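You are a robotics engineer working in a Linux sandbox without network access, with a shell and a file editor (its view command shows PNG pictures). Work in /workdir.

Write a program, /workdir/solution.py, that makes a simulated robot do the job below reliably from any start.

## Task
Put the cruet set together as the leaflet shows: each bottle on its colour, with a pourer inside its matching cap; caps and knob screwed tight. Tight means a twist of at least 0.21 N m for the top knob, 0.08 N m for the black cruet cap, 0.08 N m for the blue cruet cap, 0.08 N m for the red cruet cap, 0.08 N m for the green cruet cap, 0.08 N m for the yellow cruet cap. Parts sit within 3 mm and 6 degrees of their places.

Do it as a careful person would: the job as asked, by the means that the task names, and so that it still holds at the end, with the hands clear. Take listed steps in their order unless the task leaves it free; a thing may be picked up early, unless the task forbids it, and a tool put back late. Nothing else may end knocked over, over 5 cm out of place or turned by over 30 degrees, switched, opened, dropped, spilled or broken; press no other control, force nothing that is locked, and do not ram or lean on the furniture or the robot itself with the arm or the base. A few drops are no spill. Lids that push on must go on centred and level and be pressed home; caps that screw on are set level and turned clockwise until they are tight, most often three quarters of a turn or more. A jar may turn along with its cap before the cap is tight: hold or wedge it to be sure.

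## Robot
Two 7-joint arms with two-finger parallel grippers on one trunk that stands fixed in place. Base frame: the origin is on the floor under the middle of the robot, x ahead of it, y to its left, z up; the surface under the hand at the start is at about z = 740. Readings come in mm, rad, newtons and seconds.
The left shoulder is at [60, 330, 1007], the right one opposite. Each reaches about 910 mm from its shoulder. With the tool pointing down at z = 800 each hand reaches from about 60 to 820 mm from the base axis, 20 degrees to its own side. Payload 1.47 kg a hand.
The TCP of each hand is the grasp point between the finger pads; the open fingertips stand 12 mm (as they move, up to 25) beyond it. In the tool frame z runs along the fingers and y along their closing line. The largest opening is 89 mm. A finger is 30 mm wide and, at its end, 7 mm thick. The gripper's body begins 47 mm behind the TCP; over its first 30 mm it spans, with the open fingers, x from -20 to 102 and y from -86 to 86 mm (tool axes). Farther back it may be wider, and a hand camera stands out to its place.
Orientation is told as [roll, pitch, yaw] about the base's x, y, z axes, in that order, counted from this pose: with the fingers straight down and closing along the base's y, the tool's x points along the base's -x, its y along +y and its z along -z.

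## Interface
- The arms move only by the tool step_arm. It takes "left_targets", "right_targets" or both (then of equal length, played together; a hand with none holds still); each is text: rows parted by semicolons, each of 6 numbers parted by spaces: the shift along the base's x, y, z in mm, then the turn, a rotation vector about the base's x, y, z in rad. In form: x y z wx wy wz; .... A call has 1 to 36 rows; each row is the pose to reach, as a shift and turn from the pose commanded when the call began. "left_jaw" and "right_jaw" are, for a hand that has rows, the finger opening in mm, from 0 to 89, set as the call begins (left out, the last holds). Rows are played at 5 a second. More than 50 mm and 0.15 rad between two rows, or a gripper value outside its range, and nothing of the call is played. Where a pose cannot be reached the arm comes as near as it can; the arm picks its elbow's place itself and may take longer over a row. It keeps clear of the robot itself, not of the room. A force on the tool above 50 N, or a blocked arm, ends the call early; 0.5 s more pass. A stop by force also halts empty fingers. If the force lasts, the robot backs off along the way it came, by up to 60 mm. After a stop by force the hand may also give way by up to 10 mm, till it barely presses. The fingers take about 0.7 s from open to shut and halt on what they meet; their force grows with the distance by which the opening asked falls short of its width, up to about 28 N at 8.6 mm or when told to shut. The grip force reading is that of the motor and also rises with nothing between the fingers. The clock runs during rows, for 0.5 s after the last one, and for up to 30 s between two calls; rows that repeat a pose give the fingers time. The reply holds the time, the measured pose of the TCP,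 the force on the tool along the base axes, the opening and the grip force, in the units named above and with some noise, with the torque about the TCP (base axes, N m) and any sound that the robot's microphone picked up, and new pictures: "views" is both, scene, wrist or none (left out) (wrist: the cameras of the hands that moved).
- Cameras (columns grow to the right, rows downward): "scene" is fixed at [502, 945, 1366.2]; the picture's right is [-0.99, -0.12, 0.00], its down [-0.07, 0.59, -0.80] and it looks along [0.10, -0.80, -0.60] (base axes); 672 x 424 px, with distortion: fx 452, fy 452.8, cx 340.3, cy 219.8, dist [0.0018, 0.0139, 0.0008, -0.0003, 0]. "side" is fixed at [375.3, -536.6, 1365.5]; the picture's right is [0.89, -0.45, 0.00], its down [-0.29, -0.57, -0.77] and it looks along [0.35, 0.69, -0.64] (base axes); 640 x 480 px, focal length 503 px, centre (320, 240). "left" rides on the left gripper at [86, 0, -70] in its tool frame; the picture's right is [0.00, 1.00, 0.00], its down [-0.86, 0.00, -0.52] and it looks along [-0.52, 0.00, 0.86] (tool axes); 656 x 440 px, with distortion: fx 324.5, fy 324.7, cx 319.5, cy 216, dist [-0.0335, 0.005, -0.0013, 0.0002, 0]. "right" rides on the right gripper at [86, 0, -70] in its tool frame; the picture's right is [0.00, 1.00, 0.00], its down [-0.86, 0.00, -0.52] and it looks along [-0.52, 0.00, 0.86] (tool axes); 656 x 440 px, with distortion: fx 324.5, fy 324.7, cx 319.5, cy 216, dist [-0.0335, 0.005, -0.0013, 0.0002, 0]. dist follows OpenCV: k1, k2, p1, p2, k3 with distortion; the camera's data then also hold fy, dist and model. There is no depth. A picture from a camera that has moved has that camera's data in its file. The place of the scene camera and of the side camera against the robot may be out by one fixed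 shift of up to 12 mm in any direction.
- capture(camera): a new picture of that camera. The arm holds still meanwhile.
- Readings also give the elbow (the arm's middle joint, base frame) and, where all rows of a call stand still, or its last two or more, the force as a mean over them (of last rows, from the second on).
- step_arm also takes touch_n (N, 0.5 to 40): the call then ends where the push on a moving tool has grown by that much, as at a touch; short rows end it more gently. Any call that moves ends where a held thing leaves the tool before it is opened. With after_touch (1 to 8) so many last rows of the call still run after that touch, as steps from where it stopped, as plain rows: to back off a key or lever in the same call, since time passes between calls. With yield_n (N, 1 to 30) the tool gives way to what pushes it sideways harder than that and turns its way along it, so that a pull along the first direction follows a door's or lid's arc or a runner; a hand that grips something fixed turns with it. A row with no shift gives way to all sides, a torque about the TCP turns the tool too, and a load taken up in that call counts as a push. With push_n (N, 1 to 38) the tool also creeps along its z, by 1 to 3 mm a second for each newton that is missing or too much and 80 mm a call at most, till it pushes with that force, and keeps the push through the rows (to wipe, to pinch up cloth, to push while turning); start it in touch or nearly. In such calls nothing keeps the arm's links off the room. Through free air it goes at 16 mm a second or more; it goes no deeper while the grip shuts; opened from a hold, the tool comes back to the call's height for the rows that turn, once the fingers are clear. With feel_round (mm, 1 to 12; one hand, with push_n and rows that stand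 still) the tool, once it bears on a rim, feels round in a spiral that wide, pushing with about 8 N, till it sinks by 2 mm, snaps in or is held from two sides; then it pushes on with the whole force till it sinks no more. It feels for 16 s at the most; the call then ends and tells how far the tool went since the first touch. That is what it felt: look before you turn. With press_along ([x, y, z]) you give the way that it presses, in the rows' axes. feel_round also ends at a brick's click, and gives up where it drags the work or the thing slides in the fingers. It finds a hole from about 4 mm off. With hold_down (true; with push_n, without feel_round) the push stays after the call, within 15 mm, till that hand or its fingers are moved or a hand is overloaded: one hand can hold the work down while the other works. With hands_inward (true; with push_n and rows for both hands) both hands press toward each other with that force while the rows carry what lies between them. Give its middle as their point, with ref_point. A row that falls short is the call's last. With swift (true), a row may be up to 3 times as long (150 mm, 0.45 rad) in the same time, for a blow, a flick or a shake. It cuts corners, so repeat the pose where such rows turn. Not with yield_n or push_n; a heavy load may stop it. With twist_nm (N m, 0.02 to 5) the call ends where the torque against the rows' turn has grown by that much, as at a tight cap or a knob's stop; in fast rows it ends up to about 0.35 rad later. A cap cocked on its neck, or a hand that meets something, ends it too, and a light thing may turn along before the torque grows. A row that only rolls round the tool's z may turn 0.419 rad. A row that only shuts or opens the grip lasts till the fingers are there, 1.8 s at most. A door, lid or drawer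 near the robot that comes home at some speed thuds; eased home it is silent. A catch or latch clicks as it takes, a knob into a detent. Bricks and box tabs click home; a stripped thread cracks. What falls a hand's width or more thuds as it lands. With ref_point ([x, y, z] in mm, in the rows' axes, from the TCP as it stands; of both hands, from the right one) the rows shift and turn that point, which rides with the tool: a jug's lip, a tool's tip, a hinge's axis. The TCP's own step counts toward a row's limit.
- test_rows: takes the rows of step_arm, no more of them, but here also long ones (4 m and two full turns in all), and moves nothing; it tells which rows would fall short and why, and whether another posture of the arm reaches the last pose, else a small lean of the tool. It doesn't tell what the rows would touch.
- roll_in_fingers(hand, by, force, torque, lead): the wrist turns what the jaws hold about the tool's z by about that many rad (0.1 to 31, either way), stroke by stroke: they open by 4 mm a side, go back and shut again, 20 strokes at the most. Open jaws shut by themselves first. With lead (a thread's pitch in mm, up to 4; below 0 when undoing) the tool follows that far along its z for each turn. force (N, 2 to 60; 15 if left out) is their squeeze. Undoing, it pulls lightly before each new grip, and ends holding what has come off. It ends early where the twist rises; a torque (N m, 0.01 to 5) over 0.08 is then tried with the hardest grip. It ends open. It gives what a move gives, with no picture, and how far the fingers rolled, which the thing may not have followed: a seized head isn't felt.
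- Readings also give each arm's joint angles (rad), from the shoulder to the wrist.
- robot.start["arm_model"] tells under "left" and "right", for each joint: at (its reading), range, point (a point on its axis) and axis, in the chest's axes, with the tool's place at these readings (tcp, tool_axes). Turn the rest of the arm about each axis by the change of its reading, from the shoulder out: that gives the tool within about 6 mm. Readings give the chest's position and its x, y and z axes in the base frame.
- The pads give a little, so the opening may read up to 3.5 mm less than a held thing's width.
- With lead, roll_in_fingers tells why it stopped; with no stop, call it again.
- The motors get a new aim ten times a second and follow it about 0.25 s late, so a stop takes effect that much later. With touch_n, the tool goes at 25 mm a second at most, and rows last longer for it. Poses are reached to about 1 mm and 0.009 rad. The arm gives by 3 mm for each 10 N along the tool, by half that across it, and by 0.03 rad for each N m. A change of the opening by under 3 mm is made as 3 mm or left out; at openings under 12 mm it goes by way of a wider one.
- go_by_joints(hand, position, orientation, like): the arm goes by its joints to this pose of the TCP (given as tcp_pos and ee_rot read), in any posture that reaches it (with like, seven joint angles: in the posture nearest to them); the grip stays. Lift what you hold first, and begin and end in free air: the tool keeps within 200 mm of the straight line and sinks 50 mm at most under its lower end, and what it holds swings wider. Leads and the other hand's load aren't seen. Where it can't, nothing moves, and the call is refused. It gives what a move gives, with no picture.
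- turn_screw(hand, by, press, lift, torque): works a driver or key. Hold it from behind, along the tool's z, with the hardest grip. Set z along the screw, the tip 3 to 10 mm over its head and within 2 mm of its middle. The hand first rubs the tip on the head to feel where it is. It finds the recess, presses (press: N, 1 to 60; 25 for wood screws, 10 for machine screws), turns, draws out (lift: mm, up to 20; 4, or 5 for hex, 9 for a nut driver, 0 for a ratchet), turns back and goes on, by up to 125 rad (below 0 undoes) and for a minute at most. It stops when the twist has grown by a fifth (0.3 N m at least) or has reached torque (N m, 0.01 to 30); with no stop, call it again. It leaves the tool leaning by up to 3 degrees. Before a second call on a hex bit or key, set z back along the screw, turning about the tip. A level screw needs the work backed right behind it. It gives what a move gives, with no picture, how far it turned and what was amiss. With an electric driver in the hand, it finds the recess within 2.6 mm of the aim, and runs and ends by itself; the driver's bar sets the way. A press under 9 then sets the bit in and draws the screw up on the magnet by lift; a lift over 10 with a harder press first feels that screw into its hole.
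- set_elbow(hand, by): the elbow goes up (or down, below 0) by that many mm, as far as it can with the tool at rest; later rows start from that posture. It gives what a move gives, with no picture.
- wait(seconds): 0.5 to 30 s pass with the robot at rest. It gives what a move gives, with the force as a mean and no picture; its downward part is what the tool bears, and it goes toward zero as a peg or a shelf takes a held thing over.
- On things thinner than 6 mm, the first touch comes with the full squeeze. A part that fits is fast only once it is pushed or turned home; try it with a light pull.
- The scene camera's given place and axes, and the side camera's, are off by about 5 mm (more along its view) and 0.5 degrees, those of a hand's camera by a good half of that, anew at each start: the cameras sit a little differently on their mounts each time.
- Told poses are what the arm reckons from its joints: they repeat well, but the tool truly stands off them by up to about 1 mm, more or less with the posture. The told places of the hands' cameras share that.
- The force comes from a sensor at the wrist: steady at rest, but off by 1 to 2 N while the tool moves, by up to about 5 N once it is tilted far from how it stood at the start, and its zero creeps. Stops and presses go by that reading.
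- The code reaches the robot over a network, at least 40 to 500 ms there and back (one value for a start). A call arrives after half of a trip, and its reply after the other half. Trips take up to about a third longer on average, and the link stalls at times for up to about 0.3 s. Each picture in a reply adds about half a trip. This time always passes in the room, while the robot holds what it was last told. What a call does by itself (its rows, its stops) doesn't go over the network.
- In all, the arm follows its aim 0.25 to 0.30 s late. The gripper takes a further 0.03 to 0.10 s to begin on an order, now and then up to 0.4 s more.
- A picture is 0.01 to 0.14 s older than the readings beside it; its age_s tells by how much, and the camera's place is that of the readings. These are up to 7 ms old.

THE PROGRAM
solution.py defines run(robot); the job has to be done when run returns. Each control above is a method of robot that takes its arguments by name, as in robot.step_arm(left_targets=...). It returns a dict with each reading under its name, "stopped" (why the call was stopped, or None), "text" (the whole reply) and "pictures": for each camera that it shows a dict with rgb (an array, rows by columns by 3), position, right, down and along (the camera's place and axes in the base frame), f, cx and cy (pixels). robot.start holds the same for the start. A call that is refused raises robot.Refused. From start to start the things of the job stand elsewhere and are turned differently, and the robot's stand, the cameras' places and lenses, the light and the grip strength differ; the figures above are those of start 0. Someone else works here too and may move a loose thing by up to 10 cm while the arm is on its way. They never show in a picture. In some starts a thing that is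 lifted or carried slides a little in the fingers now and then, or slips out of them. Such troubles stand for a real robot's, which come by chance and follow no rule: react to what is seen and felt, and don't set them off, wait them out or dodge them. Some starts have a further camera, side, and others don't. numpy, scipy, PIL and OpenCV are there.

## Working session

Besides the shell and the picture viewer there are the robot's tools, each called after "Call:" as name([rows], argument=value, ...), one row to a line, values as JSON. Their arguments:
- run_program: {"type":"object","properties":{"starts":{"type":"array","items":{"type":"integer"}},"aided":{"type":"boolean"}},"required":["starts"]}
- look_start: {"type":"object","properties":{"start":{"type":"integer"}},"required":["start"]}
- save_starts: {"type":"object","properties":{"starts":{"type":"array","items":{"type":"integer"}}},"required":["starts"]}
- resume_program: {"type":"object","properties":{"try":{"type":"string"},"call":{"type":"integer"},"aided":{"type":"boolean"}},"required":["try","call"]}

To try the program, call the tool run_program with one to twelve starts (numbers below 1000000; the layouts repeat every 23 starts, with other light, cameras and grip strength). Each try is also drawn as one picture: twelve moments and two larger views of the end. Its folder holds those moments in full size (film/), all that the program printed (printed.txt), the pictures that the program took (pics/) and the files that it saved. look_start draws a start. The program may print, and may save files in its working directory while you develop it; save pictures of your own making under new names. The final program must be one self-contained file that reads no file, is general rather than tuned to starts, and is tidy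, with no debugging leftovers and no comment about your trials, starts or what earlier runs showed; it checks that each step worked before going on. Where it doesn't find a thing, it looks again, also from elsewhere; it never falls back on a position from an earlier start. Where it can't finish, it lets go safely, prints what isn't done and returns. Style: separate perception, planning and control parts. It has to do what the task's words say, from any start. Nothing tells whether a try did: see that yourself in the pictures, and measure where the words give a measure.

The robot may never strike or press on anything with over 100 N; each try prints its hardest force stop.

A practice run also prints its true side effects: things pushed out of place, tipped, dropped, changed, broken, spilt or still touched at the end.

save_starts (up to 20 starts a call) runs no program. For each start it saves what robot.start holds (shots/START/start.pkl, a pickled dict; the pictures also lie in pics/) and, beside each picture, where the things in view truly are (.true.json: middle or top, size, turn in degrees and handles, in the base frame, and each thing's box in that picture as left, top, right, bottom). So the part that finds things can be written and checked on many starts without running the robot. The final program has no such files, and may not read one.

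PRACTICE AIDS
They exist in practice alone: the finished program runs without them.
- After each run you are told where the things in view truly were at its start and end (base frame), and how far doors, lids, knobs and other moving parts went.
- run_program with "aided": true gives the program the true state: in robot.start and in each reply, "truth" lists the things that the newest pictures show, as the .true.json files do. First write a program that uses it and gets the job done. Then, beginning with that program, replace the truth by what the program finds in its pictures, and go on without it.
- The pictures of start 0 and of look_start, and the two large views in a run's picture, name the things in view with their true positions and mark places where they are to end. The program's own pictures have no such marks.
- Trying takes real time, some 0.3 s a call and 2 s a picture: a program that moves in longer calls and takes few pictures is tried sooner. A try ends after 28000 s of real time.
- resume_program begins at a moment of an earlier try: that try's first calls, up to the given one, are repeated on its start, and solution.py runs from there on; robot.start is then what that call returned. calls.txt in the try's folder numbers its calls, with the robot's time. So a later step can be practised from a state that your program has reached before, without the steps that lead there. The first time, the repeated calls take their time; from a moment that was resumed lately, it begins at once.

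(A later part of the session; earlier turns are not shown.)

View /workdir/tmp/ends051.png

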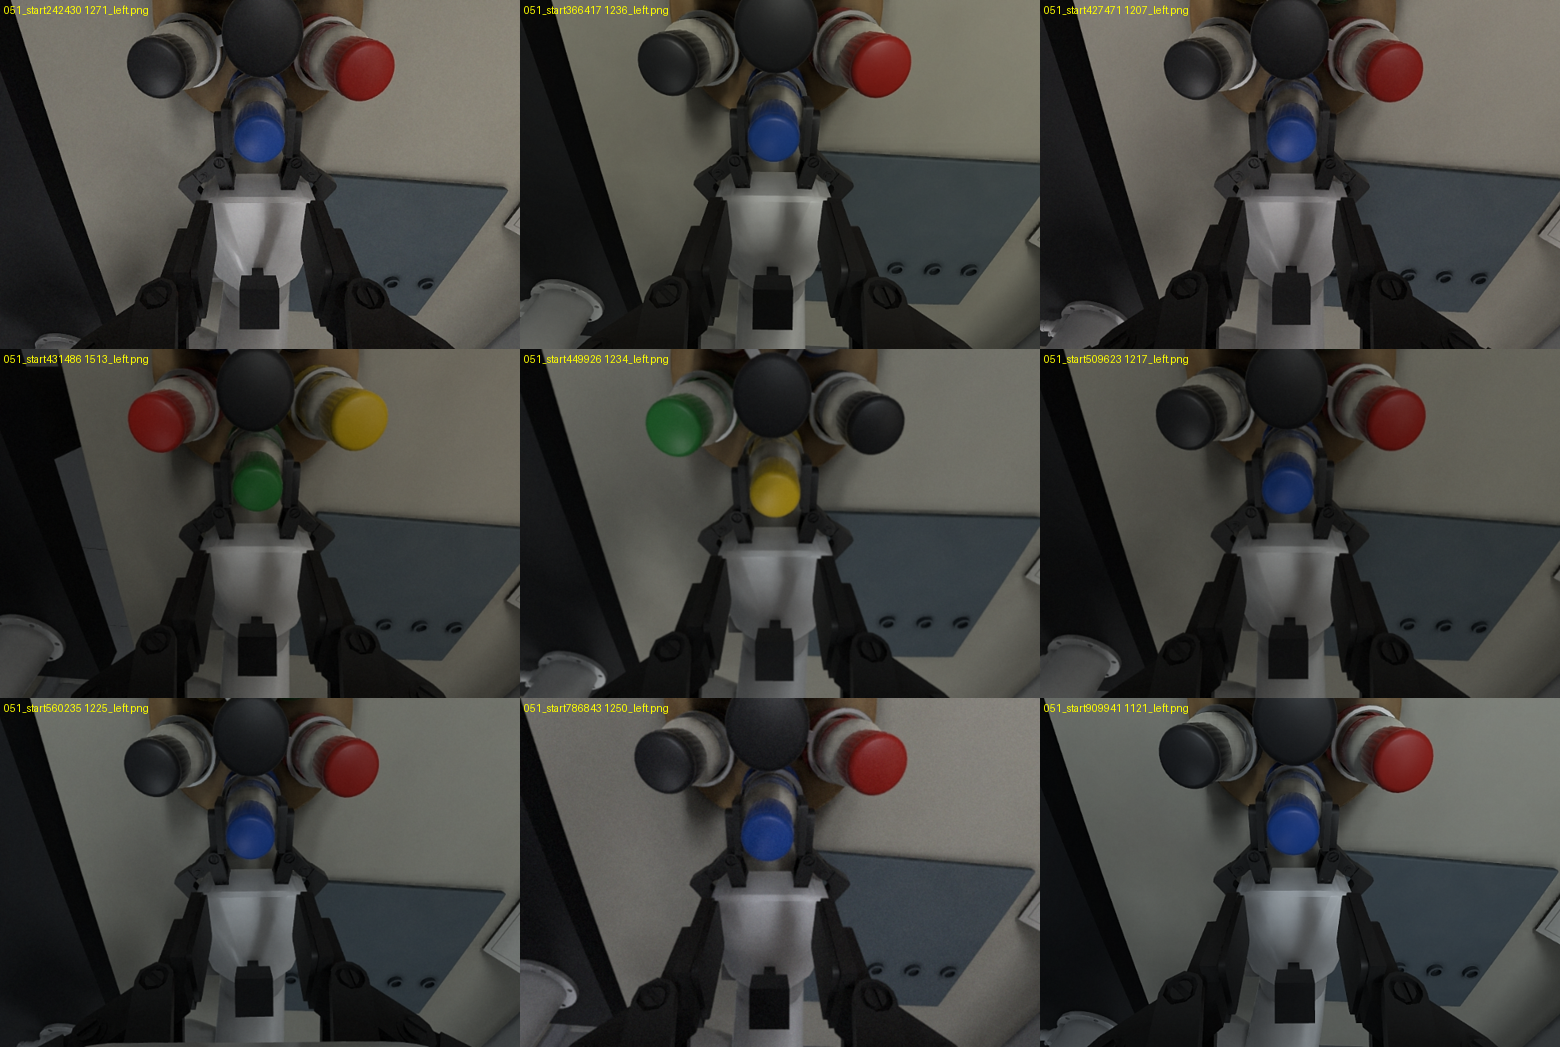

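```bash
cd /workdir && sed -n 330,580p src/60_job.py
```

```text
        beside = goal.moved(-45 * goal.axes[:, 0] + (WAY_IN[step.shape][0] + 20) * UP)
        view = self.look_from(arm, arm.above(beside, arm.load, bench.relief()))
        self.see_load(view)
        seat = bench.on_stand(step)
        if step in BENEATH:
            below = BENEATH[step]
            neck = refine(bench.on_stand(below), [view], SLIDE, [arm.load.part, *bench.things(below)], (6, 4, 3, 2))
            LOG('NECK', (neck.origin - seat.origin)[:2], neck.score)
            if neck.score > 0.22 and apart(neck.origin, seat.origin) < 3:
                seat = replace(seat, origin=at_height(neck.origin, seat.origin[2]))
            elif not self.setbacks:
                raise Setback(f"the {below.name} does not show in its seat")
        return seating(arm, arm.load, seat, bench.relief())

    def off_seat(self, step):
        """How far the load is from its seat."""
        return self.left.load.at(self.left.pose).origin - self.bench.on_stand(step).origin

    def insert(self, step):
        """Lowers the load into its seat. If it stops on a rim, it aims anew and then also feels round for the hole."""
        arm, (entry, inside, rest) = self.left, WAY_IN[step.shape]
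        for attempt in range(3):
            goal = self.aim_at_seat(step).raised(rest)
            arm.travel(goal, self.bench.relief())
            height = lower(arm, goal, entry - rest + 7, 1.5)
            if step in ON_ROD and height > 2.5:
                jiggle(arm)
                height = lower(arm, goal, entry, 1.5)
            if abs(height) > 2.5:
                self.see_load(arm.look())
            if attempt and inside < self.off_seat(step)[2] < entry + 4:
                arm.play([arm.aim] * 3, feel_round=4, push_n=6)
                lower(arm, arm.aim.raised(rest - self.off_seat(step)[2]), entry, 1.5)
                self.see_load(arm.look())
            off = self.off_seat(step)
            if (off[2] < inside and norm(off[:2]) < 5) or not withdraw(arm):
                return
        raise Setback(f"the {step.name} did not go in")

    def take_out(self, part):
        """Takes hold of a part that sits askew under the left hand."""
        arm, (station, width) = self.left, STANDING_GRIP[part.shape]
        pose = grip_pose(part, station, width, arm.aim.axes)
        arm.grip(width + 30)
        lower(arm, pose.raised(4), 12, np.inf)
        arm.grip(0)
        if arm.opening > 5:
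            arm.load = Grasp("left", part, arm.pose, arm.opening, width + 30)

    def check_seat(self, step):
        """Finds out and notes whether a part of the kit is in its seat. One that sits askew is taken out."""
        bench = self.bench
        self.use("left")
        if step.shape in LEAST_PRESENCE:
            there = seated = self.sees_on_rod(step)
        elif step.shape is LONG_SLEEVE:
            there = seated = self.feels_on_rod(step)
        else:
            proud = self.feel_seat(step)
            there, seated = proud > -3.4, -1.5 < proud < (WAY_IN[step.shape][1] if step.shape in THREADS else 1.5)
        bench.fitted = [part for part in KIT if (seated if part is step else part in bench.fitted)]
        self.done.discard(("fit", None if seated else step))
        if there and not seated:
            self.take_out(bench.on_stand(step).raised(proud))
            raise Setback(f"the {step.name} sat askew")
        return seated

    def require(self, step):
        if not self.check_seat(step):
            raise Setback(f"the {step.name} is not in its seat")

    def fit(self, step):
        """Puts a part in its seat; a knob or a cap is also started on its thread."""
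        arm = self.left
        LOG('==== FIT', step.name)
        if self.setbacks and self.check_seat(step):
            return
        if self.setbacks and step in BENEATH:
            self.require(BENEATH[step])
        if self.setbacks and self.bench.handle():
            self.draw_up_stand()
        self.fetch(step)
        self.insert(step)
        part = let_go(arm, 4)
        if step.shape in THREADS:
            begin = grip_pose(part, *STANDING_GRIP[step.shape], hand_axes(arm.outward(part.origin) + 2.3))
            Screwing(arm, step.shape, begin, 4.6).run_down(1 if step.shape is KNOB else 2.1, 0.06)
        self.require(step)

    def align_guard(self, step):
        """Turns the guard till its rings are right over the stand's."""
        arm, bench = self.use("left"), self.bench
        for _ in range(4):
            view = self.look_at_stand()
            seat = bench.on_stand(step)
            guard = find_guard_turn(seat, view, bench.things(step))
            error = wrap(guard.heading - seat.heading, SLOT_ANGLE)
            LOG('GUARD', '%.1f' % (error / DEG), brief(guard)); near(self.robot, guard); near(self.robot, bench.stand)
            if abs(error) < 1.2 * DEG:
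                return
            pose = ring_grip(arm, guard, bench.relief(step))
            arm.travel(pose, bench.relief(), RING_WIDTH + 10)
            approach(arm, pose)
            clasp(arm, RING_WIDTH)
            arm.play([pose.moved(turn=-UP * angle, about=seat.origin) for angle in np.linspace(0, error, 8)])
            arm.grip(RING_WIDTH + 10)
        raise Setback("the guard's rings are not over the stand's")

    def hold_stand(self):
        """Presses the stand down with the right hand."""
        bench = self.bench
        for _ in range(3):
            pose = pressing(self.right, bench.stand, bench.relief())
            if self.right.clearance(pose.raised(2), 0, bench.relief()) < 0:
                self.make_room(pose.to_base(-80 * UP))
        arm = self.use("right")
        arm.travel(pose, bench.relief(), 0)
        arm.raise_elbow()
        approach(arm, pose.raised(6))
        if not arm.glide(pose.raised(-6), 1, touch_n=3):
            raise Setback("the right hand missed the stand")
        arm.glide(arm.aim.raised(-4), 1)

    def screw_home(self, part, screwing, strokes):
        """Tightens a knob or a cap, and checks by its torque and by its height that it is home."""
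        if not screwing.tighten(strokes):
            raise Setback(f"the {part.name} did not get tight")
        if touch_top(self.left, part) > 1.6:
            screwing.undo(1.5)
            raise Setback(f"the {part.name} is not screwed home")

    def tighten_knob(self, step):
        """Screws the knob tight while the right hand holds the stand."""
        LOG('==== TIGHTEN knob')
        arm, bench = self.left, self.bench
        self.draw_up_stand()
        self.hold_stand()
        self.look_at_stand()
        knob = bench.on_stand(step)
        begin = grip_pose(knob.raised(4), *STANDING_GRIP[KNOB], hand_axes(arm.outward(knob.origin) + 2.3))
        arm.travel(begin, bench.relief(), 42)
        approach(arm, begin)
        screwing = Screwing(arm, KNOB, begin, 4.6)
        screwing.run_down(8, 0.09)
        self.screw_home(knob, screwing, 3)
        self.clear_hands()

    def turn_stand(self, angle):
        """Turns the stand clockwise by its knob, lifted just enough to be free of the table."""
        arm, bench = self.left, self.bench
        knob = bench.on_stand(KIT[3])
        begin = grip_pose(knob, *STANDING_GRIP[KNOB], hand_axes(arm.outward(knob.origin) + angle / 2))
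        arm.travel(begin, bench.relief(), 42)
        approach(arm, begin)
        clasp(arm, STANDING_GRIP[KNOB][1])
        arm.glide(begin.raised(4.5), 2)
        arm.glide(begin.moved(4.5 * UP, -UP * angle), swing=0.1, twist_nm=0.2)
        arm.glide(Pose(begin.origin, arm.aim.axes), 2)
        arm.grip(42)
        bench.stand = bench.stand.moved(turn=UP * begin.turn_to(arm.pose))

    def turn_needed(self, step):
        """How far the stand has to turn clockwise for a slot to face the right hand; a little past that will do."""
        heading = self.bench.stand.heading if self.bench.stand else 0.0
        return (heading + heading_of(-step.origin) - HOLD_HEADING + 0.2) % (2 * np.pi) - 0.2

    def present(self, step):
        """Turns the stand till a slot faces the right hand."""
        for _ in range(5):
            self.draw_up_stand()
            LOG('AHEAD', self.turn_needed(step))
            if self.turn_needed(step) < 0.2:
                return
            self.turn_stand(min(self.turn_needed(step), 3))
        raise Setback("the stand did not turn")

    def tighten_cap(self, step):
        """Screws a cap tight while the right hand holds its bottle."""
        LOG('==== TIGHTEN', step.name)
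        left, right, bench = self.left, self.right, self.bench
        if self.setbacks:
            self.require(step)
        self.present(step)
        cap = bench.on_stand(step)
        hold = holding(replace(cap, origin=at_height(cap.origin, bench.stand.middle[2])))
        ready = hold.moved(-70 * level(HOLD_HEADING))
        if norm(right.pose.origin - ready.origin) > 30:
            self.use("right").travel(ready, bench.relief(), 60)
            right.raise_elbow()
        approach(right, ready)
        approach(right, hold)
        clasp(right, 41)
        axes = hand_axes(HOLD_HEADING)
        view = self.look_from(left, Pose(at_height(cap.origin, CRUISE) - axes @ [20, 0, 0], axes), 42)
        seen = refine(cap, [view], SLIDE, bench.things(step), (8, 6, 4, 3, 2))
        LOG('CAP', seen.origin - cap.origin, seen.score); near(self.robot, cap)
        begin, sweep = cap_stroke(left, seen)
        left.glide(replace(begin, origin=at_height(begin.origin, CRUISE)))
        approach(left, begin)
        self.screw_home(seen, Screwing(left, CAP, begin, sweep), 16)
        right.grip(60)
        right.glide(ready, 15)

    def tasks(self):
        """What is still to be done, in order: for each a verb, a part of the kit and the method."""
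        short_sleeve, guard, long_sleeve, knob, *cruet_parts = KIT
        tasks = [("make ready for", short_sleeve, self.set_up_stand), ("fit", short_sleeve, self.fit),
                 ("fit", guard, self.fit), ("align", guard, self.align_guard), ("fit", long_sleeve, self.fit),
                 ("fit", knob, self.fit), ("tighten", knob, self.tighten_knob), ("check", guard, self.align_guard),
                 *(("fit", step, self.fit) for step in cruet_parts),
                 *(("tighten", cap, self.tighten_cap) for cap in sorted(KIT[-5:], key=self.turn_needed))]
        return [task for task in tasks if task[:2] not in self.done]

    def get_bearings(self):
        """Frees the hands and finds everything, at the outset and after a setback."""
        if not self.finger_views:
            self.calibrate_cameras()
        if self.setbacks:
            self.clear_hands()
        if not self.survey() and not self.setbacks:
            self.survey()

    def run(self):
        """Does the tasks; after a setback it lets go, looks over the table and takes up what is left."""
        total = RESTORE(self)
        while self.tasks() and self.setbacks < self.SETBACKS_A_TASK and total < self.SETBACKS_IN_ALL:
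            verb, step, method = self.tasks()[0]
            try:
                if self.setbacks or not self.bench.stand:
                    self.get_bearings()
                SAVE(self)
                method(step)
                self.done.add((verb, step))
                self.setbacks = 0
            except (Setback, self.robot.Refused) as setback:
                print(f"Setback on trying to {verb} the {step.name}: {setback}")
                self.setbacks, total = self.setbacks + 1, total + 1
        for _ in range(3):
            with suppress(Setback, self.robot.Refused):
                self.clear_hands()
                break
        left_over = "; ".join(f"{verb} the {step.name}" for verb, step, _ in self.tasks())
        print(f"Not done: {left_over}." if left_over else "The cruet set is assembled.")


def run(robot):
    Assembler(robot).run()
```

```bash
cd /workdir && cat src/40_planning.py
```

```text
# --------------------------------------------------------------------------------------------
# Planning: reach, clearance and routes
# --------------------------------------------------------------------------------------------

def box_points(boxes, spacing):
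    """Points all over the faces of boxes."""
    found = []
    for box in boxes:
        bounds = box.reshape(3, 2)
        grid = np.array(list(product(*(np.linspace(a, b, int(np.ceil((b - a) / spacing)) + 1) for a, b in bounds))))
        found.append(grid[((grid == bounds[:, 0]) | (grid == bounds[:, 1])).any(1)])
    return np.vstack(found)


@lru_cache(maxsize=None)
def hand_points(opening):
    """Points on the fingers, closely spaced, and on the rest of the hand (tool axes)."""
    boxes = finger_boxes(opening)
    slim = boxes[:, 4] > fingertip(opening) - 50
    return box_points(boxes[slim], 4), box_points([*boxes[~slim], *HAND_BOXES], 14)


class Relief:
    """The height of whatever stands on the table, on a grid of 1 mm."""
    CORNER, SIZE = np.array([170, -530]), np.array([810, 1440])

    def __init__(self, things):
        heights = np.full(self.SIZE, TABLE, np.float32)
        hulls = [thing.to_base(hull) for thing in things for hull in thing.shape.hulls]
        for hull in sorted(hulls, key=lambda points: points[:, 2].max()):
            cells = np.rint(hull[:, :2] - self.CORNER).astype(np.int32)
            cv2.fillConvexPoly(heights, cv2.convexHull(cells[:, ::-1].copy()), float(hull[:, 2].max()))
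        self.widened = {0: heights}

    def under(self, points, margin=0):
        """The greatest height within a margin of each point."""
        if margin not in self.widened:
            known = max(m for m in self.widened if m < margin)
            heights = self.widened[known]
            for m in range(known, margin):
                kernel = cv2.getStructuringElement((cv2.MORPH_CROSS, cv2.MORPH_RECT)[m % 2], (3, 3))
                heights = cv2.dilate(heights, kernel)
            self.widened[margin] = heights
        cells = np.clip(np.rint(points[..., :2] - self.CORNER).astype(int), 0, self.SIZE - 1)
        return self.widened[margin][cells[..., 0], cells[..., 1]]

    def depth(self, points, margin=0):
        """How far the points have to rise to keep that margin from everything."""
        return (self.under(points, margin) - points[:, 2]).max()


SIDES = ("left", "right")
SHOULDERS = np.array([(60.0, 330.0, 1007.0), (60.0, -330.0, 1007.0)])
CRUISE = TABLE + 205


class Reach:
    """The geometry of one arm. A pose's coordinates are its place, its heading and its lean as a rotation vector."""
    STRETCH, FOLDED = 638, 215  # shoulder to wrist
    UPPER_ARM, FOREARM = 298, 351
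    WRIST = box_points(np.array([(-120, 45, -50, 50, -50, 0)], float), 25)
    OUTPOSTS = np.array([(70, 0, -80), (0, 0, -280)])  # the camera and the back of the wrist, in tool axes

    def __init__(self, side):
        self.side = side
        self.shoulder = SHOULDERS[SIDES.index(side)]

    def outward(self, place):
        return heading_of(place[:2] - self.shoulder[:2])

    def coordinates(self, pose):
        pointing, outward = pose.axes[:, 2], self.outward(pose.origin)
        lean = np.array([pointing[1], -pointing[0], 0]) / np.sinc(np.arccos(min(1.0, -pointing[2])) / np.pi)
        heading = heading_of(turned(-lean) @ pose.axes[:, 0])
        return np.array([*pose.origin, outward + wrap(heading - outward), *lean[:2]])

    @staticmethod
    def pose_at(coordinates):
        return Pose(coordinates[:3], turned([*coordinates[4:], 0]) @ hand_axes(coordinates[3]))

    def elbow(self, wrist):
        span = wrist - self.shoulder
        length = max(norm(span), self.FOLDED / 2)
        along = min(self.UPPER_ARM, (length ** 2 + self.UPPER_ARM ** 2 - self.FOREARM ** 2) / (2 * length))
        aside = np.sqrt(self.UPPER_ARM ** 2 - along ** 2)
        return self.shoulder + along * span / length + aside * unit(across(UP, span))

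    def wrist(self, pose):
        """The wrist joint stands off the tool's axis, on the side of the elbow; its x points back to that axis."""
        pointing = pose.axes[:, 2]
        side = -level(self.outward(pose.origin))
        for _ in range(2):
            side = unit(across(self.elbow(pose.origin - 247 * pointing + 76 * side) - pose.origin, pointing))
        axes = np.column_stack([-side, np.cross(pointing, side), -pointing])
        return Pose(pose.origin - 247 * pointing + 76 * side, axes)

    def twist(self, pose):
        """The angle of the last joint."""
        return heading_of(pose.axes[:, 0] @ self.wrist(pose).axes)

    def allows(self, pose):
        """Whether a pose is in reach, clear of the arms' columns and far from aiming the tool's axis at the elbow."""
        if norm(pose.to_base(self.OUTPOSTS)[:, None, :2] - SHOULDERS[:, :2], axis=2).min() < 135:
            return False
        wrist = self.wrist(pose)
        elbow = across(self.elbow(wrist.origin) - pose.origin, pose.axes[:, 2])
        leans_out = pose.axes[:, 2] @ level(self.outward(pose.origin)) > 0
        return (abs(self.twist(pose)) < 2.55 and self.FOLDED < norm(wrist.origin - self.shoulder) < self.STRETCH
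                and norm(elbow) > 110 + 1.2 * max(0, elbow[2]) * leans_out)

    def bulk(self, pose, opening):
        """Points on the fingers, and on the rest of the hand and the wrist."""
        fingers, rest = (pose.to_base(points) for points in hand_points(round(opening)))
        return fingers, np.vstack([rest, self.wrist(pose).to_base(self.WRIST)])

    def clearance(self, pose, opening, relief):
        """The room that the hand has to all sides if it comes straight down to a pose; -1 if it has none."""
        fingers, rest = self.bulk(pose, opening)
        room = -1
        for margin in (0, 1, 2, 3, 5, 8):
            if relief.depth(fingers, margin) > -1 or relief.depth(rest, margin + 6) > -4:
                break
            room = margin
        return room

    def above(self, pose, load, relief):
        """The pose, raised till the load and the hand, however far it is open, are well clear of everything."""
        points = [load.at(pose).skin()] if load else []
        openings = [load.width] if load else [20, 89]
        points = np.vstack(points + [np.vstack(self.bulk(pose, opening)) for opening in openings])
        return pose.raised(max(0, relief.depth(points, 14) + 14, MAT + 38 - points[:, 2].min()))

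    def headroom(self, pose):
        """How far a pose can be raised."""
        span = self.wrist(pose).origin - self.shoulder
        return np.sqrt(max(0, (self.STRETCH - 8) ** 2 - span[:2] @ span[:2])) - span[2]

    def line(self, start, goal, step, swing=0.13):
        """Poses that lead straight to a goal, each at most a step and a swing from the last."""
        a, b = self.coordinates(start), self.coordinates(goal)
        count = 1 + int(max(norm(b[:3] - a[:3]) / step, norm(b[3:] - a[3:]) / swing))
        while True:
            poses = [self.pose_at(c) for c in np.linspace(a, b, count + 1)]
            if all(norm(p.turn_to(q)) <= swing for p, q in zip(poses, poses[1:])):
                return poses[1:]
            count += 1

    def route(self, start, goal, load, relief):
        """Poses that lead from above a start to above a goal, closely spaced where they descend.

        A load is kept low; an empty hand goes far at full height.
        """
        way = [start, *self.line(start, goal, 7.5, 0.034)]
        least = np.array([self.above(pose, load, relief).origin[2] for pose in way])
        index = np.arange(len(way))
        slope = 6 * abs(index - index[:, None])
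        heights = (ndimage.maximum_filter1d(least, 5) - slope).max(1)
        if not load and apart(start.origin, goal.origin) > 150:
            ceiling = np.array([min(CRUISE, pose.origin[2] + self.headroom(pose)) for pose in way])
            heights = np.maximum(heights, (ceiling + slope).min(1))
        heights = np.minimum(np.maximum.accumulate(heights), np.maximum.accumulate(heights[::-1])[::-1])
        rows = (index % 4 == 0) | (index == index[-1]) | (np.gradient(heights) < -1.8)
        return [way[i].raised(heights[i] - way[i].origin[2]) for i in index[rows]]


# --------------------------------------------------------------------------------------------
# Planning: grasps, and moves that bring a part upright and within the left hand's reach
# --------------------------------------------------------------------------------------------

LEANS = (-38 * DEG, 58.1 * DEG)  # the camera is on the lower side below zero


@dataclass(eq=False)
class Grasp:
    """A hand's pose on a part; it also stands for the load while the hand holds it."""
    side: str
    part: Part
    pose: Pose
    width: float
    opening: float
    merit: float = 0.0

    def at(self, pose):
        """The part when the hand has a pose."""
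        return self.part.carried(self.pose, pose)

    def pose_for(self, origin, axes):
        """The pose with these tool axes that puts the part's foot at a point."""
        return Pose(origin - self.at(Pose(np.zeros(3), axes)).origin, axes)


def stands(part):
    return part.tilt < 15 * DEG or part.shape is GUARD


def grip_pose(part, station, width, axes, depth=8.0, aside=0.0):
    """The pose that has a point of the part's axis so deep between the pads and so far off their middle."""
    return Pose(part.along(station) - axes @ [aside, 0, fingertip(width) - depth], axes)


def straight_grips(part):
    """Ways to take a standing part along its axis: tool axes, height on the part, width, depth, offset on the pads."""
    settle = turned(np.cross(UP, part.axis)) if part.shape is GUARD else np.eye(3)
    return [(settle @ hand_axes(h), *STANDING_GRIP[part.shape], 8, 0) for h in headings(360, 7.5)]


def firm_grips(part):
    """All ways to take a part so that it stays as it lies."""
    if abs(part.axis[2]) > 0.9 or stands(part):
        grip = (STANDING_GRIP if stands(part) else LYING_GRIP)[part.shape]
        leans = (0, 15, 28, 40) if stands(part) else (-35, 0, 15, 30, 45, 55)
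        return [(hand_axes(h, lean * DEG), *grip, depth, aside) for h, lean, depth, aside
                in product(headings(360, 15), leans, (8, 4), (0,) if stands(part) else (-9, 0, 9))]
    crosswise = [turned(roll * DEG * part.axis) @ hand_axes(part.heading + flip, lean * DEG)
                 for flip, lean, roll in product((0, np.pi), (-35, -25, -15, 0, 15, 30, 45, 55), (0, -12, 12, -24, 24))
                 if roll == 0 or lean in (-15, 0, 15, 30)]
    options = [(axes, *LYING_GRIP[part.shape], depth, aside)
               for axes, depth, aside in product(crosswise, (9, 6, 4), (0, -5, 5, -9, 9))]
    if part.shape not in (BOTTLE, POURER):
        options += [(hand_axes(part.heading + flip, lean * DEG), part.shape.height / 2, part.shape.height, depth, 0)
                    for flip, lean, depth in product((-np.pi / 2, np.pi / 2), (0, 15, 30), (3, 0, -3))]
    return options


def pinches(part):
    """Ways to get a lying part out of a tight place: across its middle from any side, though it may then turn."""
    ways = [hand_axes(h, lean * DEG) for h, lean in product(headings(360, 15), (0, 20))]
    widths = [2 * abs((part.skin() - part.middle) @ axes[:, 1]).max() for axes in ways]
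    return [(axes, part.shape.middle, width, depth, aside) for (axes, width), depth, aside
            in product(zip(ways, widths), (7, 4), (0, -6, 6, -10, 10)) if width < 70 and not stands(part)]


def possible_grasps(reach, part, relief, options):
    """Those of the ways to take a part that an arm can come down to."""
    for axes, station, width, depth, aside in options:
        pose = grip_pose(part, station, width, axes, depth, aside)
        shut = pose.to_base(hand_points(round(width + 1.5))[0])
        if relief.depth(shut) > -1 or not (reach.allows(pose) and reach.allows(pose.raised(120))):
            continue
        if width != part.shape.height and part.shape.distance(part.to_own(shut)).min() < 0:
            continue
        rooms = {gap: reach.clearance(pose, width + 2 * gap, relief) for gap in (6, 4, 2.5)}
        gap = max(rooms, key=lambda g: min(g, rooms[g] + 0.5))
        merit = (min(gap, rooms[gap] + 0.5, 3.5) + 0.1 * (gap + rooms[gap]) + 0.3 * depth - 0.1 * abs(aside)
                 - np.arccos(min(1.0, -axes[2, 2])) - 3 * abs(axes[2, 1]) - 0.2 * abs(reach.twist(pose)))
        if rooms[gap] >= 0:
            yield Grasp(reach.side, part, pose, width, width + 2 * gap, merit)


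def grasps(reach, part, relief, options):
    """The possible grasps of a part, the best first."""
    return sorted(possible_grasps(reach, part, relief, options), key=lambda grasp: -grasp.merit)


def free_spots(relief, mats, count=8):
    """Flat free places that suit both arms, the roomiest first."""
    grid = np.array(list(product(np.arange(-260, 0, 15) + mats[1].origin[0], range(-200, 301, 15))))
    heights = relief.under(grid)
    flat = abs(relief.under(grid[:, None] + 30 * level(headings(360, 45))[:, :2]) - heights[:, None]).max(1) < 1
    room = sum(relief.under(grid, margin) < heights + 11 for margin in (30, 45, 60, 80, 100))
    stretch = sum(np.maximum(abs(norm(grid - Reach(side).shoulder[:2], axis=1) - 500) - 30, 0) for side in SIDES)
    cost = stretch / 40 - room + 0.5 * (heights > TABLE) + abs(grid[:, 0] - mats[1].origin[0] + 225) / 200
    spots = []
    for i in np.argsort(cost):
        if flat[i] and room[i] and heights[i] <= MAT + 1 and all(apart(grid[i], spot) > 40 for spot in spots):
            spots.append(at_height(grid[i], heights[i]))
    return spots[:count]


def work_left(part):
    """How much handling a part still needs at a free spot; it is best stood up with its top toward the arm."""
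    if stands(part):
        return 4 * part.tilt
    period = np.pi if part.shape in SLEEVES else 2 * np.pi
    away = abs(wrap(heading_of(-part.axis) - Reach("left").outward(part.origin), period))
    return 10 + 10 * part.tilt + 2 * away


def set_down_leans(part, axes, rests):
    """The leans at which a hand that took a part with these axes can let it go to rest at one of these tilts.

    A part that is nearly upright rights itself.
    """
    shape, (x, y, z) = part.shape, part.axis @ axes
    slant = 0.0 if stands(part) else min(13 * DEG, 0.42 * np.arctan2(shape.tubes[0, 4], shape.middle))
    tilts = {sign * tilt for tilt in (*rests, slant) for sign in ((1, -1) if tilt < 3 else (1,))}
    leans = {round(wrap(np.arctan2(x, -z) - tilt, np.pi if shape in SLEEVES else 2 * np.pi), 4) for tilt in tilts}
    return [lean for lean in sorted(leans) if LEANS[0] < lean < LEANS[1] and abs(y) < 0.7]


def can_be_stood_up(part, relief):
    """Whether one of the hands can take a part so as to stand it up in one go."""
    options = [option for option in firm_grips(part)
               if abs(part.axis @ option[0][:, 1]) < 0.1 and set_down_leans(part, option[0], [0.0])]
    return any(grasp.merit > 2.5 for side in SIDES for grasp in possible_grasps(Reach(side), part, relief, options))


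def set_downs(reach, grasp, spots, relief):
    """Merits and poses of the ways in which a hand can set its load down, the best first."""
    found = []
    leans = set_down_leans(grasp.part, grasp.pose.axes, grasp.part.shape.rests) or [0.0]
    for lean, heading in product(leans, headings(360, 20)):
        axes = hand_axes(heading, lean)
        hanging = upmost(grasp.at(Pose(np.zeros(3), axes)))
        foot = at_height(hanging.middle, hanging.skin()[:, 2].min())
        fall = max(0, foot[2] + 1.1 - (hand_points(round(grasp.width))[0] @ axes[2]).min())
        for rank, spot in enumerate(spots if fall < (2.5 if stands(hanging) else 12) else []):
            pose = Pose(spot - foot + fall * UP, axes)
            if not reach.allows(pose) or relief.depth(grasp.at(pose).skin(), 8) > 0.5:
                continue
            if reach.clearance(pose, grasp.width + 12, relief) >= 5 and reach.allows(pose.raised(120)):
                awkward = abs(reach.twist(pose)) * (0.2 + abs(lean))
                found.append((-work_left(upmost(grasp.at(pose))) - 0.3 * fall - 0.3 * rank - awkward, pose))
                break
    return sorted(found, key=lambda option: -option[0])


def transfers(part, options, relief, spots, at_hand):
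    """Grasps, each with a pose to let go at, that bring a part to one of the spots and nearer to standing.

    The best come first, with a preference for the side that is at hand. Those after which the part
    still cannot be stood up come last.
    """
    found = []
    for reach in map(Reach, SIDES):
        tried = Counter()
        for grasp in grasps(reach, part, relief, options):
            slant = tuple(np.rint(8 * part.axis @ grasp.pose.axes))
            tried[slant] += 1
            if tried[slant] > (2 if stands(part) else 6):
                continue
            for rank, (merit, pose) in enumerate(set_downs(reach, grasp, spots, relief)):
                after = upmost(grasp.at(pose))
                gains = work_left(after) < work_left(part) - 1 or apart(after.middle, part.middle) > 30
                if gains and (rank < 3 or not stands(after)):
                    found.append((grasp.merit + merit + 1.5 * (reach.side == at_hand), grasp, pose, after))
    promising, others = {}, []
    for _, grasp, pose, after in sorted(found, key=lambda option: -option[0]):
        key = (*np.rint(after.middle / 10), *np.rint(8 * after.axis))
        if key not in promising and len(promising) < 30:
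            promising[key] = stands(after) or can_be_stood_up(after, relief)
        if promising.get(key):
            yield grasp, pose
        else:
            others.append((grasp, pose))
    yield from others
```

```bash
cd /workdir && cat src/30_finding.py; cat src/50_arm.py
```

```text
# --------------------------------------------------------------------------------------------
# Perception: finding things anywhere on the table
# --------------------------------------------------------------------------------------------

SLIDE = (4, 4, 0, 0, 0, 0)  # freedoms for refine()
SLIDE_AND_TURN = (4, 4, 0, 0, 0, 0.1)
LOOSE = (4, 4, 0.5, 0.02, 0.02, 0.2)
SWAYING = (4, 4, 3, 0.05, 0.05, 0.1)


class Chart:
    """A level grid on which several views are laid over each other."""

    def __init__(self, views, pitch, area=((320, 900), (-400, 760))):
        self.views, self.pitch = views, pitch
        self.grid = np.dstack(np.meshgrid(*(np.arange(a, b, pitch) for a, b in area), indexing="ij"))

    def blend(self, z, layer):
        """The mean, over the views, of layer(view, its picture laid flat at this height)."""
        points = np.insert(self.grid, 2, z, axis=2)
        total, count = 0, 0.3
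        for view in self.views:
            pixels = view.project(points).astype(np.float32)
            seen = cv2.remap(view.clear, pixels, None, cv2.INTER_LINEAR)[..., None]
            flat = cv2.remap(view.image, pixels, None, cv2.INTER_LINEAR, borderMode=cv2.BORDER_REPLICATE)
            total, count = total + seen * np.atleast_3d(layer(view, flat)), count + seen
        return np.squeeze(total / count)

    def painted(self, z, name):
        return self.blend(z, lambda view, flat: paint(flat, name))

    def polar(self, reach):
        line = self.pitch * np.arange(-int(reach / self.pitch) - 2, int(reach / self.pitch) + 3)
        return np.hypot(line[:, None], line), np.arctan2(line[:, None], line)

    def mean_round(self, values, inner, outer):
        """The mean of the values over a ring round each cell."""
        off, _ = self.polar(outer)
        ring = (off >= inner) & (off <= outer)
        return cv2.filter2D(values, -1, ring / ring.sum(), borderType=cv2.BORDER_CONSTANT)

    def circles(self, z, *radii):
        """How well each cell fits as the middle of level circles at this height."""
        grain = self.blend(z, lambda view, flat: grain_of(flat, view.noise))
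        off, angle = self.polar(max(radii))
        ring = sum(ramp(abs(off - radius), self.pitch, 0) for radius in radii)
        return sum(cv2.filter2D(grain[..., i], -1, wave(2 * angle) * ring / ring.sum(), borderType=cv2.BORDER_CONSTANT)
                   for i, wave in enumerate((np.cos, np.sin)))

    def peaks(self, values, least, count, spacing=14):
        """The places of the highest local maxima."""
        found = (values > least) & (values >= ndimage.maximum_filter(values, 2 * int(spacing / self.pitch) + 1))
        return self.grid[found][np.argsort(-values[found])[:count]]


def best(parts, count=1):
    return sorted(parts, key=lambda part: -part.score)[:count]


def find_mats(views):
    """The two mats, left one first."""
    chart = Chart(views, 4.0)
    like = chart.painted(MAT, "mat") - 0.4
    mats = []
    for shape in (RIGHT_MAT, LEFT_MAT):
        side = chart.grid[..., 1] > mats[0].origin[1] + 250 if mats else abs(chart.grid[..., 1] + 50) < 210
        size = tuple(np.rint(2 * shape.half[1::-1] / chart.pitch).astype(int))
        fit = cv2.blur(like, size, borderType=cv2.BORDER_CONSTANT)
        for place in chart.peaks(fit * side, 0.05, 1):
            guesses = [Part(shape, at_height(place, TABLE), tilted(h, 0)) for h in np.arange(-12, 12.1, 1.0) * DEG]
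            mats.append(refine(best(search(guesses, views, 20, 2))[0], views, SLIDE_AND_TURN))
    return mats[::-1]


def fittings_of(mats):
    return [Part(shape, mat.to_base(np.array([x, y, mat.shape.height])))
            for mat in mats for shape, x, y in FITTINGS[mat.shape]]


def find_leaflet(views, mats):
    """The leaflet leans behind the gap between the mats."""
    foot = np.mean([mat.origin for mat in mats], 0) + [178, 25, 5]
    guesses = []
    for heading, aside in product(np.arange(-5, 5.1, 0.5) * DEG, (-60, -20, 20, 60)):
        axes = tilted(heading, -LEAFLET.lean)
        guesses.append(Part(LEAFLET, foot + [0, aside, 0] + axes @ [LEAFLET.half[0], 0, -LEAFLET.height], axes))
    return refine(best(search(guesses, views, 30, 2))[0], views, SLIDE_AND_TURN)


def supports(place, reach, mats):
    """The heights on which something within reach of a place may rest."""
    depths = [-(abs(mat.to_own(at_height(place, 0)))[:2] - mat.shape.half[:2]).max() for mat in mats]
    inside = max(depths, default=-np.inf)
    return [MAT] * int(inside > -reach) + [TABLE] * int(inside < reach)


def paint_share(points, name, views, others=()):
    """The share of these points that shows in a paint."""
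    colours = [view.colours(points[view.sees(points, others)]) for view in views]
    return paint(np.vstack([*colours, np.zeros((2, 3))]).astype(np.float32), name).mean()


def slot_colour_fit(stand, views):
    """How well the colours round the stand's slots agree with its heading."""
    ring = 25 * level(headings(360, 12)) + 22 * UP
    return np.mean([paint_share(stand.to_base(slot + ring), colour, views) for slot, colour in zip(SLOTS, COLOURS)])


def find_stand(views, shape=STAND):
    """The stand, bare or as the shape that it has with parts on it."""
    chart = Chart(views, 1.5)
    wood = chart.painted(TABLE + 15, "wood")
    disc = chart.mean_round(wood, 0, 92) - chart.mean_round(wood, 98, 115)
    places = chart.peaks(np.maximum(disc, 0) * chart.circles(TABLE + 14.3, 92), 0.01, 3)
    found = [best(search([Part(shape, at_height(place, TABLE), tilted(h, 0)) for h in headings(72, 2)], views, 4, 1))[0]
             for place in places]
    for stand in best(found):
        stand = refine(stand, views, SLIDE_AND_TURN)
        turns = [stand.moved(turn=UP * k * SLOT_ANGLE) for k in range(5)]
        return refine(max(turns, key=lambda s: slot_colour_fit(s, views) + edge_score(s, views)), views, SLIDE_AND_TURN)
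    return None


def band_share(bottle, colour, views, others=()):
    """The share of a bottle's band that shows in a colour."""
    outward = level(headings(360, 15)) @ bottle.axes.T
    colours = [np.zeros((3, 3))]
    for view in views:
        ray = view.eye - bottle.middle
        facing = outward[outward @ ray > 21 + 0.25 * norm(ray)]
        points = np.vstack([bottle.along(z) + 21 * facing for z in (49, 57, 64)])
        colours.append(view.colours(points[view.sees(points, screens_for(view, bottle.middle, 25, others))]))
    return paint(np.vstack(colours).astype(np.float32), colour, 0.45).mean()


def paint_fit(part, name, views):
    """The shares of a part's silhouette and of its surroundings that show in a paint."""
    sums = np.zeros((2, 2))
    for view in views:
        inside = view.covered([part])
        for i, region in enumerate((inside, grown(inside, 7) - grown(inside, 2))):
            colours = view.image[region * view.clear > 0]
            sums[i] += (paint(colours, name).sum(), len(colours)) if len(colours) else (0, 0)
    return sums[:, 0] / (sums[:, 1] + 100)


def mouth_fit(cap, views):
    """Above zero if the cap's open end shows dark inside its rim and its closed end does not."""
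    outward = level(headings(360, 15)) @ cap.axes.T
    total, weight = 0.0, 0.2
    for view, (end, sign) in product(views, ((cap.origin, 1), (cap.top, -1))):
        facing = sign * cap.axis @ (end - view.eye) / norm(end - view.eye) - 0.15
        if facing > 0 and view.sees(end + 13 * outward).mean() > 0.7:
            inside, rim = (np.median(view.colours(end + radius * outward).mean(1)) + 0.03 for radius in (8, 13.5))
            total, weight = total + facing * sign * np.clip(np.log(rim / inside) - 0.12, -0.15, 0.15), weight + facing
    return total / weight


def paint_of(shape, colour):
    return colour or {KNOB: "black", SHORT_SLEEVE: "wood", LONG_SLEEVE: "wood"}.get(shape)


def likeness(part, views, others=()):
    """How well edges and paint together bear out a part."""
    fit = 1.0
    if part.shape is BOTTLE:
        fit = min(1.0, 2 * band_share(part, part.colour, views, others))
    elif part.shape is POURER:
        fit = 1 - paint_fit(part, "mat", views)[0]
    elif paint_of(*part.kind):
        fill, spill = paint_fit(part, paint_of(*part.kind), views)
        fit = (fill - spill) * (0.9 + 1.5 * mouth_fit(part, views) if part.shape is CAP else 1)
    in_sight = ramp(max((view.sees(part.skin()).mean() for view in views), default=0), 0.3, 0.75)
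    return edge_score(part, views, others) * np.sqrt(max(fit, 0)) * in_sight * (0.85 if part.tilt > 150 * DEG else 1)


def fits_near(kind, place, reach, views, others, mats, pitch=1.5):
    """The best few poses of a part that rests near a place."""
    shape, colour = kind
    views = [view for view in views if view.sees(at_height(place, MAT + 10) + 20 * level(headings(360, 90))).any()]
    perches = {(0.0, fitting.top[2]) for fitting in fittings_of(mats)
               if shape in (BOTTLE, CAP) and apart(fitting.origin, place) < reach + 8}
    found = []
    for tilt, support in [*product(shape.rests, supports(place, reach + 8, mats)), *perches]:
        turns = headings(360, pitch * min(13.3, 333 / shape.height)) if np.sin(tilt) > 0.1 else [0.0]
        guesses = [resting(shape, place, support, heading, tilt, colour) for heading in turns]
        found += best(search(guesses, views, reach, pitch, others), 2)
    return [refine(part, views, LOOSE, others, (3, 2, 2)) for part in best(found, 4)]


def speckle(view, flat):
    """How far each cell stands out from the usual colour round it, as steel does."""
    colours = np.clip(160 * cv2.blur(flat, (2, 2)), 0, 255).astype(np.uint8)
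    excess = (colours - cv2.medianBlur(colours, 25).astype(np.float32)) / 160
    grey, blue = excess.mean(2), cv2.blur(excess[..., 2] - excess[..., 0], (3, 3))
    return np.minimum(np.maximum(grey, -0.4 * grey) + np.maximum(blue, 0), 0.25) * (1 - paint(flat, "mat"))


def work_area(mats):
    """The part of the table that is searched for parts, up to its front and right edges."""
    left, right = (mat.origin for mat in mats)
    return (right[0] - 412, right[0] + 290), (right[1] - 318, left[1] + 330)


def overlap(a, b):
    depth = -min(a.shape.distance(a.to_own(b.skin())).min(), b.shape.distance(b.to_own(a.middle)))
    return depth > 4 or norm(a.middle - b.middle) < 12


class Finder:
    """Finds loose parts in a set of views, the big ones first; known is what else stands there."""

    def __init__(self, views, known, mats, area):
        self.views, self.known, self.mats, self.area = views, list(known), mats, area
        self.rest = views

    def find(self, wanted):
        """wanted lists the kinds of the parts, each as often as it occurs."""
        wanted, found = list(wanted), []
        for stage, shapes, least in ((self.guards, {GUARD}, 0.3), (self.upright_bottles, {BOTTLE}, 0.35),
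                                     (self.painted_parts, {BOTTLE, CAP, KNOB, SHORT_SLEEVE, LONG_SLEEVE}, 0.28),
                                     (self.pourers, {POURER}, 0.15)):
            kinds = [kind for kind in dict.fromkeys(wanted) if kind[0] in shapes]
            if not kinds:
                continue
            self.rest = [view.without(self.known, self.mats) for view in self.views]
            judges = (self.views, self.known) if shapes == {BOTTLE} else (self.rest, ())
            candidates = [replace(part, score=likeness(part, *judges)) for part in stage(kinds) if self.covers(part)]
            for part in best(candidates, None):
                if part.score > least and part.kind in wanted and not any(overlap(part, other) for other in self.known):
                    wanted.remove(part.kind)
                    found.append(part)
                    self.known.append(part)
        return found

    def covers(self, part):
        return all(least < value < most for value, (least, most) in zip(part.middle, self.area))

    def guards(self, kinds):
        chart, found = Chart(self.rest, 1.5, self.area), []
        rings = np.maximum(chart.circles(MAT + 3, 23.5, 26.5), chart.circles(TABLE + 4, 23.5, 26.5))
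        for place in chart.peaks(chart.mean_round(np.maximum(rings, 0) ** 3, 55, 61), 0, 3):
            guesses = [resting(GUARD, place, z, h) for z in supports(place, 60, self.mats) for h in headings(72, 2)]
            found += best(search(guesses, self.rest, 6, 1.5))
        return [refine(guard, self.rest, SWAYING, (), (5, 4, 3, 2, 2)) for guard in best(found)]

    def upright_bottles(self, kinds):
        chart = Chart(self.views, 1.5, self.area)
        found = [refine(resting(BOTTLE, place, support), self.views, LOOSE, self.known, (3, 2, 2))
                 for support in (TABLE, MAT)
                 for place in chart.peaks(chart.circles(support + BOTTLE.height, 7.8, 11), 0.15, 8)]
        return [replace(bottle, colour=colour) for bottle in found for _, colour in kinds]

    def painted_parts(self, kinds):
        chart, found = Chart(self.rest, 2.0, self.area), []
        for name in dict.fromkeys(paint_of(*kind) for kind in kinds):
            height, size = (4, 10) if name == "wood" else (11, 16)
            blobs = chart.painted(MAT + height, name)
            places = chart.peaks(chart.mean_round(blobs, 0, size) - chart.mean_round(blobs, 36, 42), 0.2, 4)
            for place, kind in product(places, [kind for kind in kinds if paint_of(*kind) == name]):
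                found += fits_near(kind, place, 22 if kind[0] is LONG_SLEEVE else 12, self.views, self.known, self.mats)
        return found

    def pourers(self, kinds):
        chart = Chart(self.rest, 1.5, self.area)
        specks = np.maximum(chart.blend(MAT + 3, speckle), chart.blend(MAT + 13, speckle))
        places = chart.peaks(chart.mean_round(specks, 0, 11) - chart.mean_round(specks, 22, 28), 0.005, 32)
        return [part for place in places for part in fits_near(kinds[0], place, 17, self.views, self.known, self.mats)]


# --------------------------------------------------------------------------------------------
# Control: one arm
# --------------------------------------------------------------------------------------------

class Arm(Reach):
    """Drives one arm and keeps its latest readings; load is the Grasp of what it carries."""
    ZERO_AXES = np.diag([-1.0, 1.0, -1.0])
    HOME = np.array([-0.4, -0.5, -0.2, 2.5, -0.1, 1.1, 0.1])  # joint angles

    def __init__(self, robot, side):
        super().__init__(side)
        self.robot, self.camera, self.load = robot, Camera(), None
        self.read(robot.start)
        self.aim, self.free_force = self.pose, self.force
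        place = np.array([330, 520 * np.sign(self.shoulder[1]), 970])
        self.parked = Pose(place, hand_axes(self.outward(place)))

    def read(self, reply):
        names = "tcp_pos", "ee_rot", "force", "wrist_torque", "joint angles", "elbow"
        vectors = (np.array(reply[f"{self.side}_{name}"], float) for name in names)
        position, angles, self.force, self.torque, self.joints, elbow = vectors
        self.pose = Pose(position, Rotation.from_euler("xyz", angles).as_matrix() @ self.ZERO_AXES)
        self.opening, self.squeeze = reply[f"{self.side}_width"], reply[f"{self.side}_grip_force"]
        self.elbow_height = elbow[2]

    def rows(self, poses):
        """Poses as the targets of a call, counted from the commanded pose."""
        steps, turn = [], np.zeros(3)
        for pose in poses:
            short = self.aim.turn_to(pose)
            turn = short if norm(short - turn) < np.pi else short - 2 * np.pi * unit(short)
            steps.append((*(pose.origin - self.aim.origin), *turn))
        return {f"{self.side}_targets": "; ".join(" ".join(f"{value:.4f}" for value in step) for step in steps)}

    def play(self, poses, jaw=None, **stops):
        """Goes through poses, one in each row. Returns whether one of the stops asked for ended it."""
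        jaws = {} if jaw is None else {f"{self.side}_jaw": float(np.clip(jaw, 0, 89))}
        for first in range(0, len(poses), 36):
            batch = poses[first:first + 36]
            reply = self.robot.step_arm(**self.rows(batch), **jaws, **stops)
            self.read(reply)
            fell_short = "out of reach" in reply["text"]
            if "row's line" in reply["text"]:
                self.aim = self.part_way(batch[-1])
            else:
                self.aim = self.pose if reply["stopped"] or fell_short or "push_n" in stops else batch[-1]
            self.check_load()
            if reply["stopped"] and stops:
                return True
            if reply["stopped"]:
                raise Setback(f"{self.side} arm: {reply['stopped'].split(';')[0]}")
            if fell_short:
                raise OutOfReach(f"the {self.side} arm fell short of a pose")
        return False

    def part_way(self, goal):
        """The pose on the way to a goal that is nearest to where the hand is."""
        way = goal.origin - self.aim.origin
        share = (self.pose.origin - self.aim.origin) @ way / (way @ way + 1e-9)
        return self.aim.moved(share * way, share * self.aim.turn_to(goal))

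    def check_load(self):
        if self.load and abs(self.opening - self.load.width) > 3.5:
            name = self.load.part.name
            self.load = replace(self.load, width=self.opening) if self.opening > 5 and self.squeeze > 8 else None
            raise Setback(f"the {name} slipped")

    def settle(self):
        """In free air: notes the force, and draws the reckoned commanded pose a little toward the measured one."""
        self.free_force = self.force
        self.aim = self.aim.moved(0.2 * (self.pose.origin - self.aim.origin), 0.2 * self.aim.turn_to(self.pose))

    def glide(self, goal, step=35, swing=0.13, rest=1, **options):
        """Goes straight to a pose, by a step and a swing a row. Returns whether a stop ended it."""
        return self.play(self.line(self.aim, goal, step, swing) + [goal] * rest, **options)

    def grip(self, opening):
        self.play([self.aim], jaw=opening)

    def travel(self, goal, relief, opening=None):
        """Goes up and across, to end high above a goal."""
        way = self.route(self.aim, goal, self.load, relief)
        rise = self.line(self.aim, way[0], 25) + way[:1] if way[0].origin[2] > self.aim.origin[2] + 1 else []
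        if rise and opening is not None:
            self.play(rise[:-1])
            rise = []
        self.play(rise + way[1:] + way[-1:], jaw=opening)
        self.settle()

    def can_visit(self, stops, relief):
        """Whether the arm can travel to these poses in turn, each with the load given beside it, and right itself."""
        outward, stretch = self.outward(stops[-1][0].origin), apart(stops[-1][0].origin, self.shoulder)
        righted = Pose(at_height(self.shoulder + max(stretch - 80, 270) * level(outward), CRUISE),
                       hand_axes(outward, 25 * DEG if stretch > 640 else 0))
        keys = [self.aim]
        for goal, load in [*stops, (righted, None)]:
            way = self.route(keys[-1], goal, load, relief)
            keys += [way[i] for i in np.unique(np.linspace(0, len(way) - 1, 10).round().astype(int))] + [goal]
        try:
            return "fall short" not in self.robot.test_rows(**self.rows(keys[1:]))["text"]
        except self.robot.Refused:
            return False

    def raise_elbow(self):
        """The elbow sinks to one side over many moves; this brings it back up, where the planning expects it."""
        sunk = self.elbow(self.wrist(self.pose).origin)[2] - self.elbow_height
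        if sunk > 15:
            self.read(self.robot.set_elbow(hand=self.side, by=float(sunk)))
            self.settle()

    @property
    def wound_up(self):
        return abs(self.joints[2]) > 0.8 or abs(self.joints[4]) > 1.5

    def home(self):
        """Parks in the posture from which all joints can turn equally far both ways."""
        angles = Rotation.from_matrix(self.parked.axes @ self.ZERO_AXES).as_euler("xyz")
        self.read(self.robot.go_by_joints(hand=self.side, position=self.parked.origin.tolist(),
                                          orientation=angles.tolist(), like=self.HOME.tolist()))
        self.aim = self.pose

    def park(self, relief):
        """Takes the hand to its own side, clear of the work and of the other arm."""
        try:
            if apart(self.pose.origin, self.parked.origin) > 10:
                self.travel(self.parked, relief)
        except OutOfReach:
            self.climb()
        if abs(self.joints - self.HOME).max() > 0.45:
            self.home()

    def climb(self):
        """Rises above everything, bit by bit, when a joint is at its end."""
        for _ in range(20):
            if self.pose.origin[2] > CRUISE + 20:
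                return
            with suppress(OutOfReach):
                self.glide(self.pose.moved(35 * UP - 8 * level(self.outward(self.pose.origin))), 40, rest=0)
        raise Setback(f"the {self.side} arm cannot rise")

    def look(self):
        picture = self.robot.capture(camera=self.side)["pictures"][self.side]
        return View(picture, self.pose.origin, self.pose.axes, self.opening, self.camera)
```

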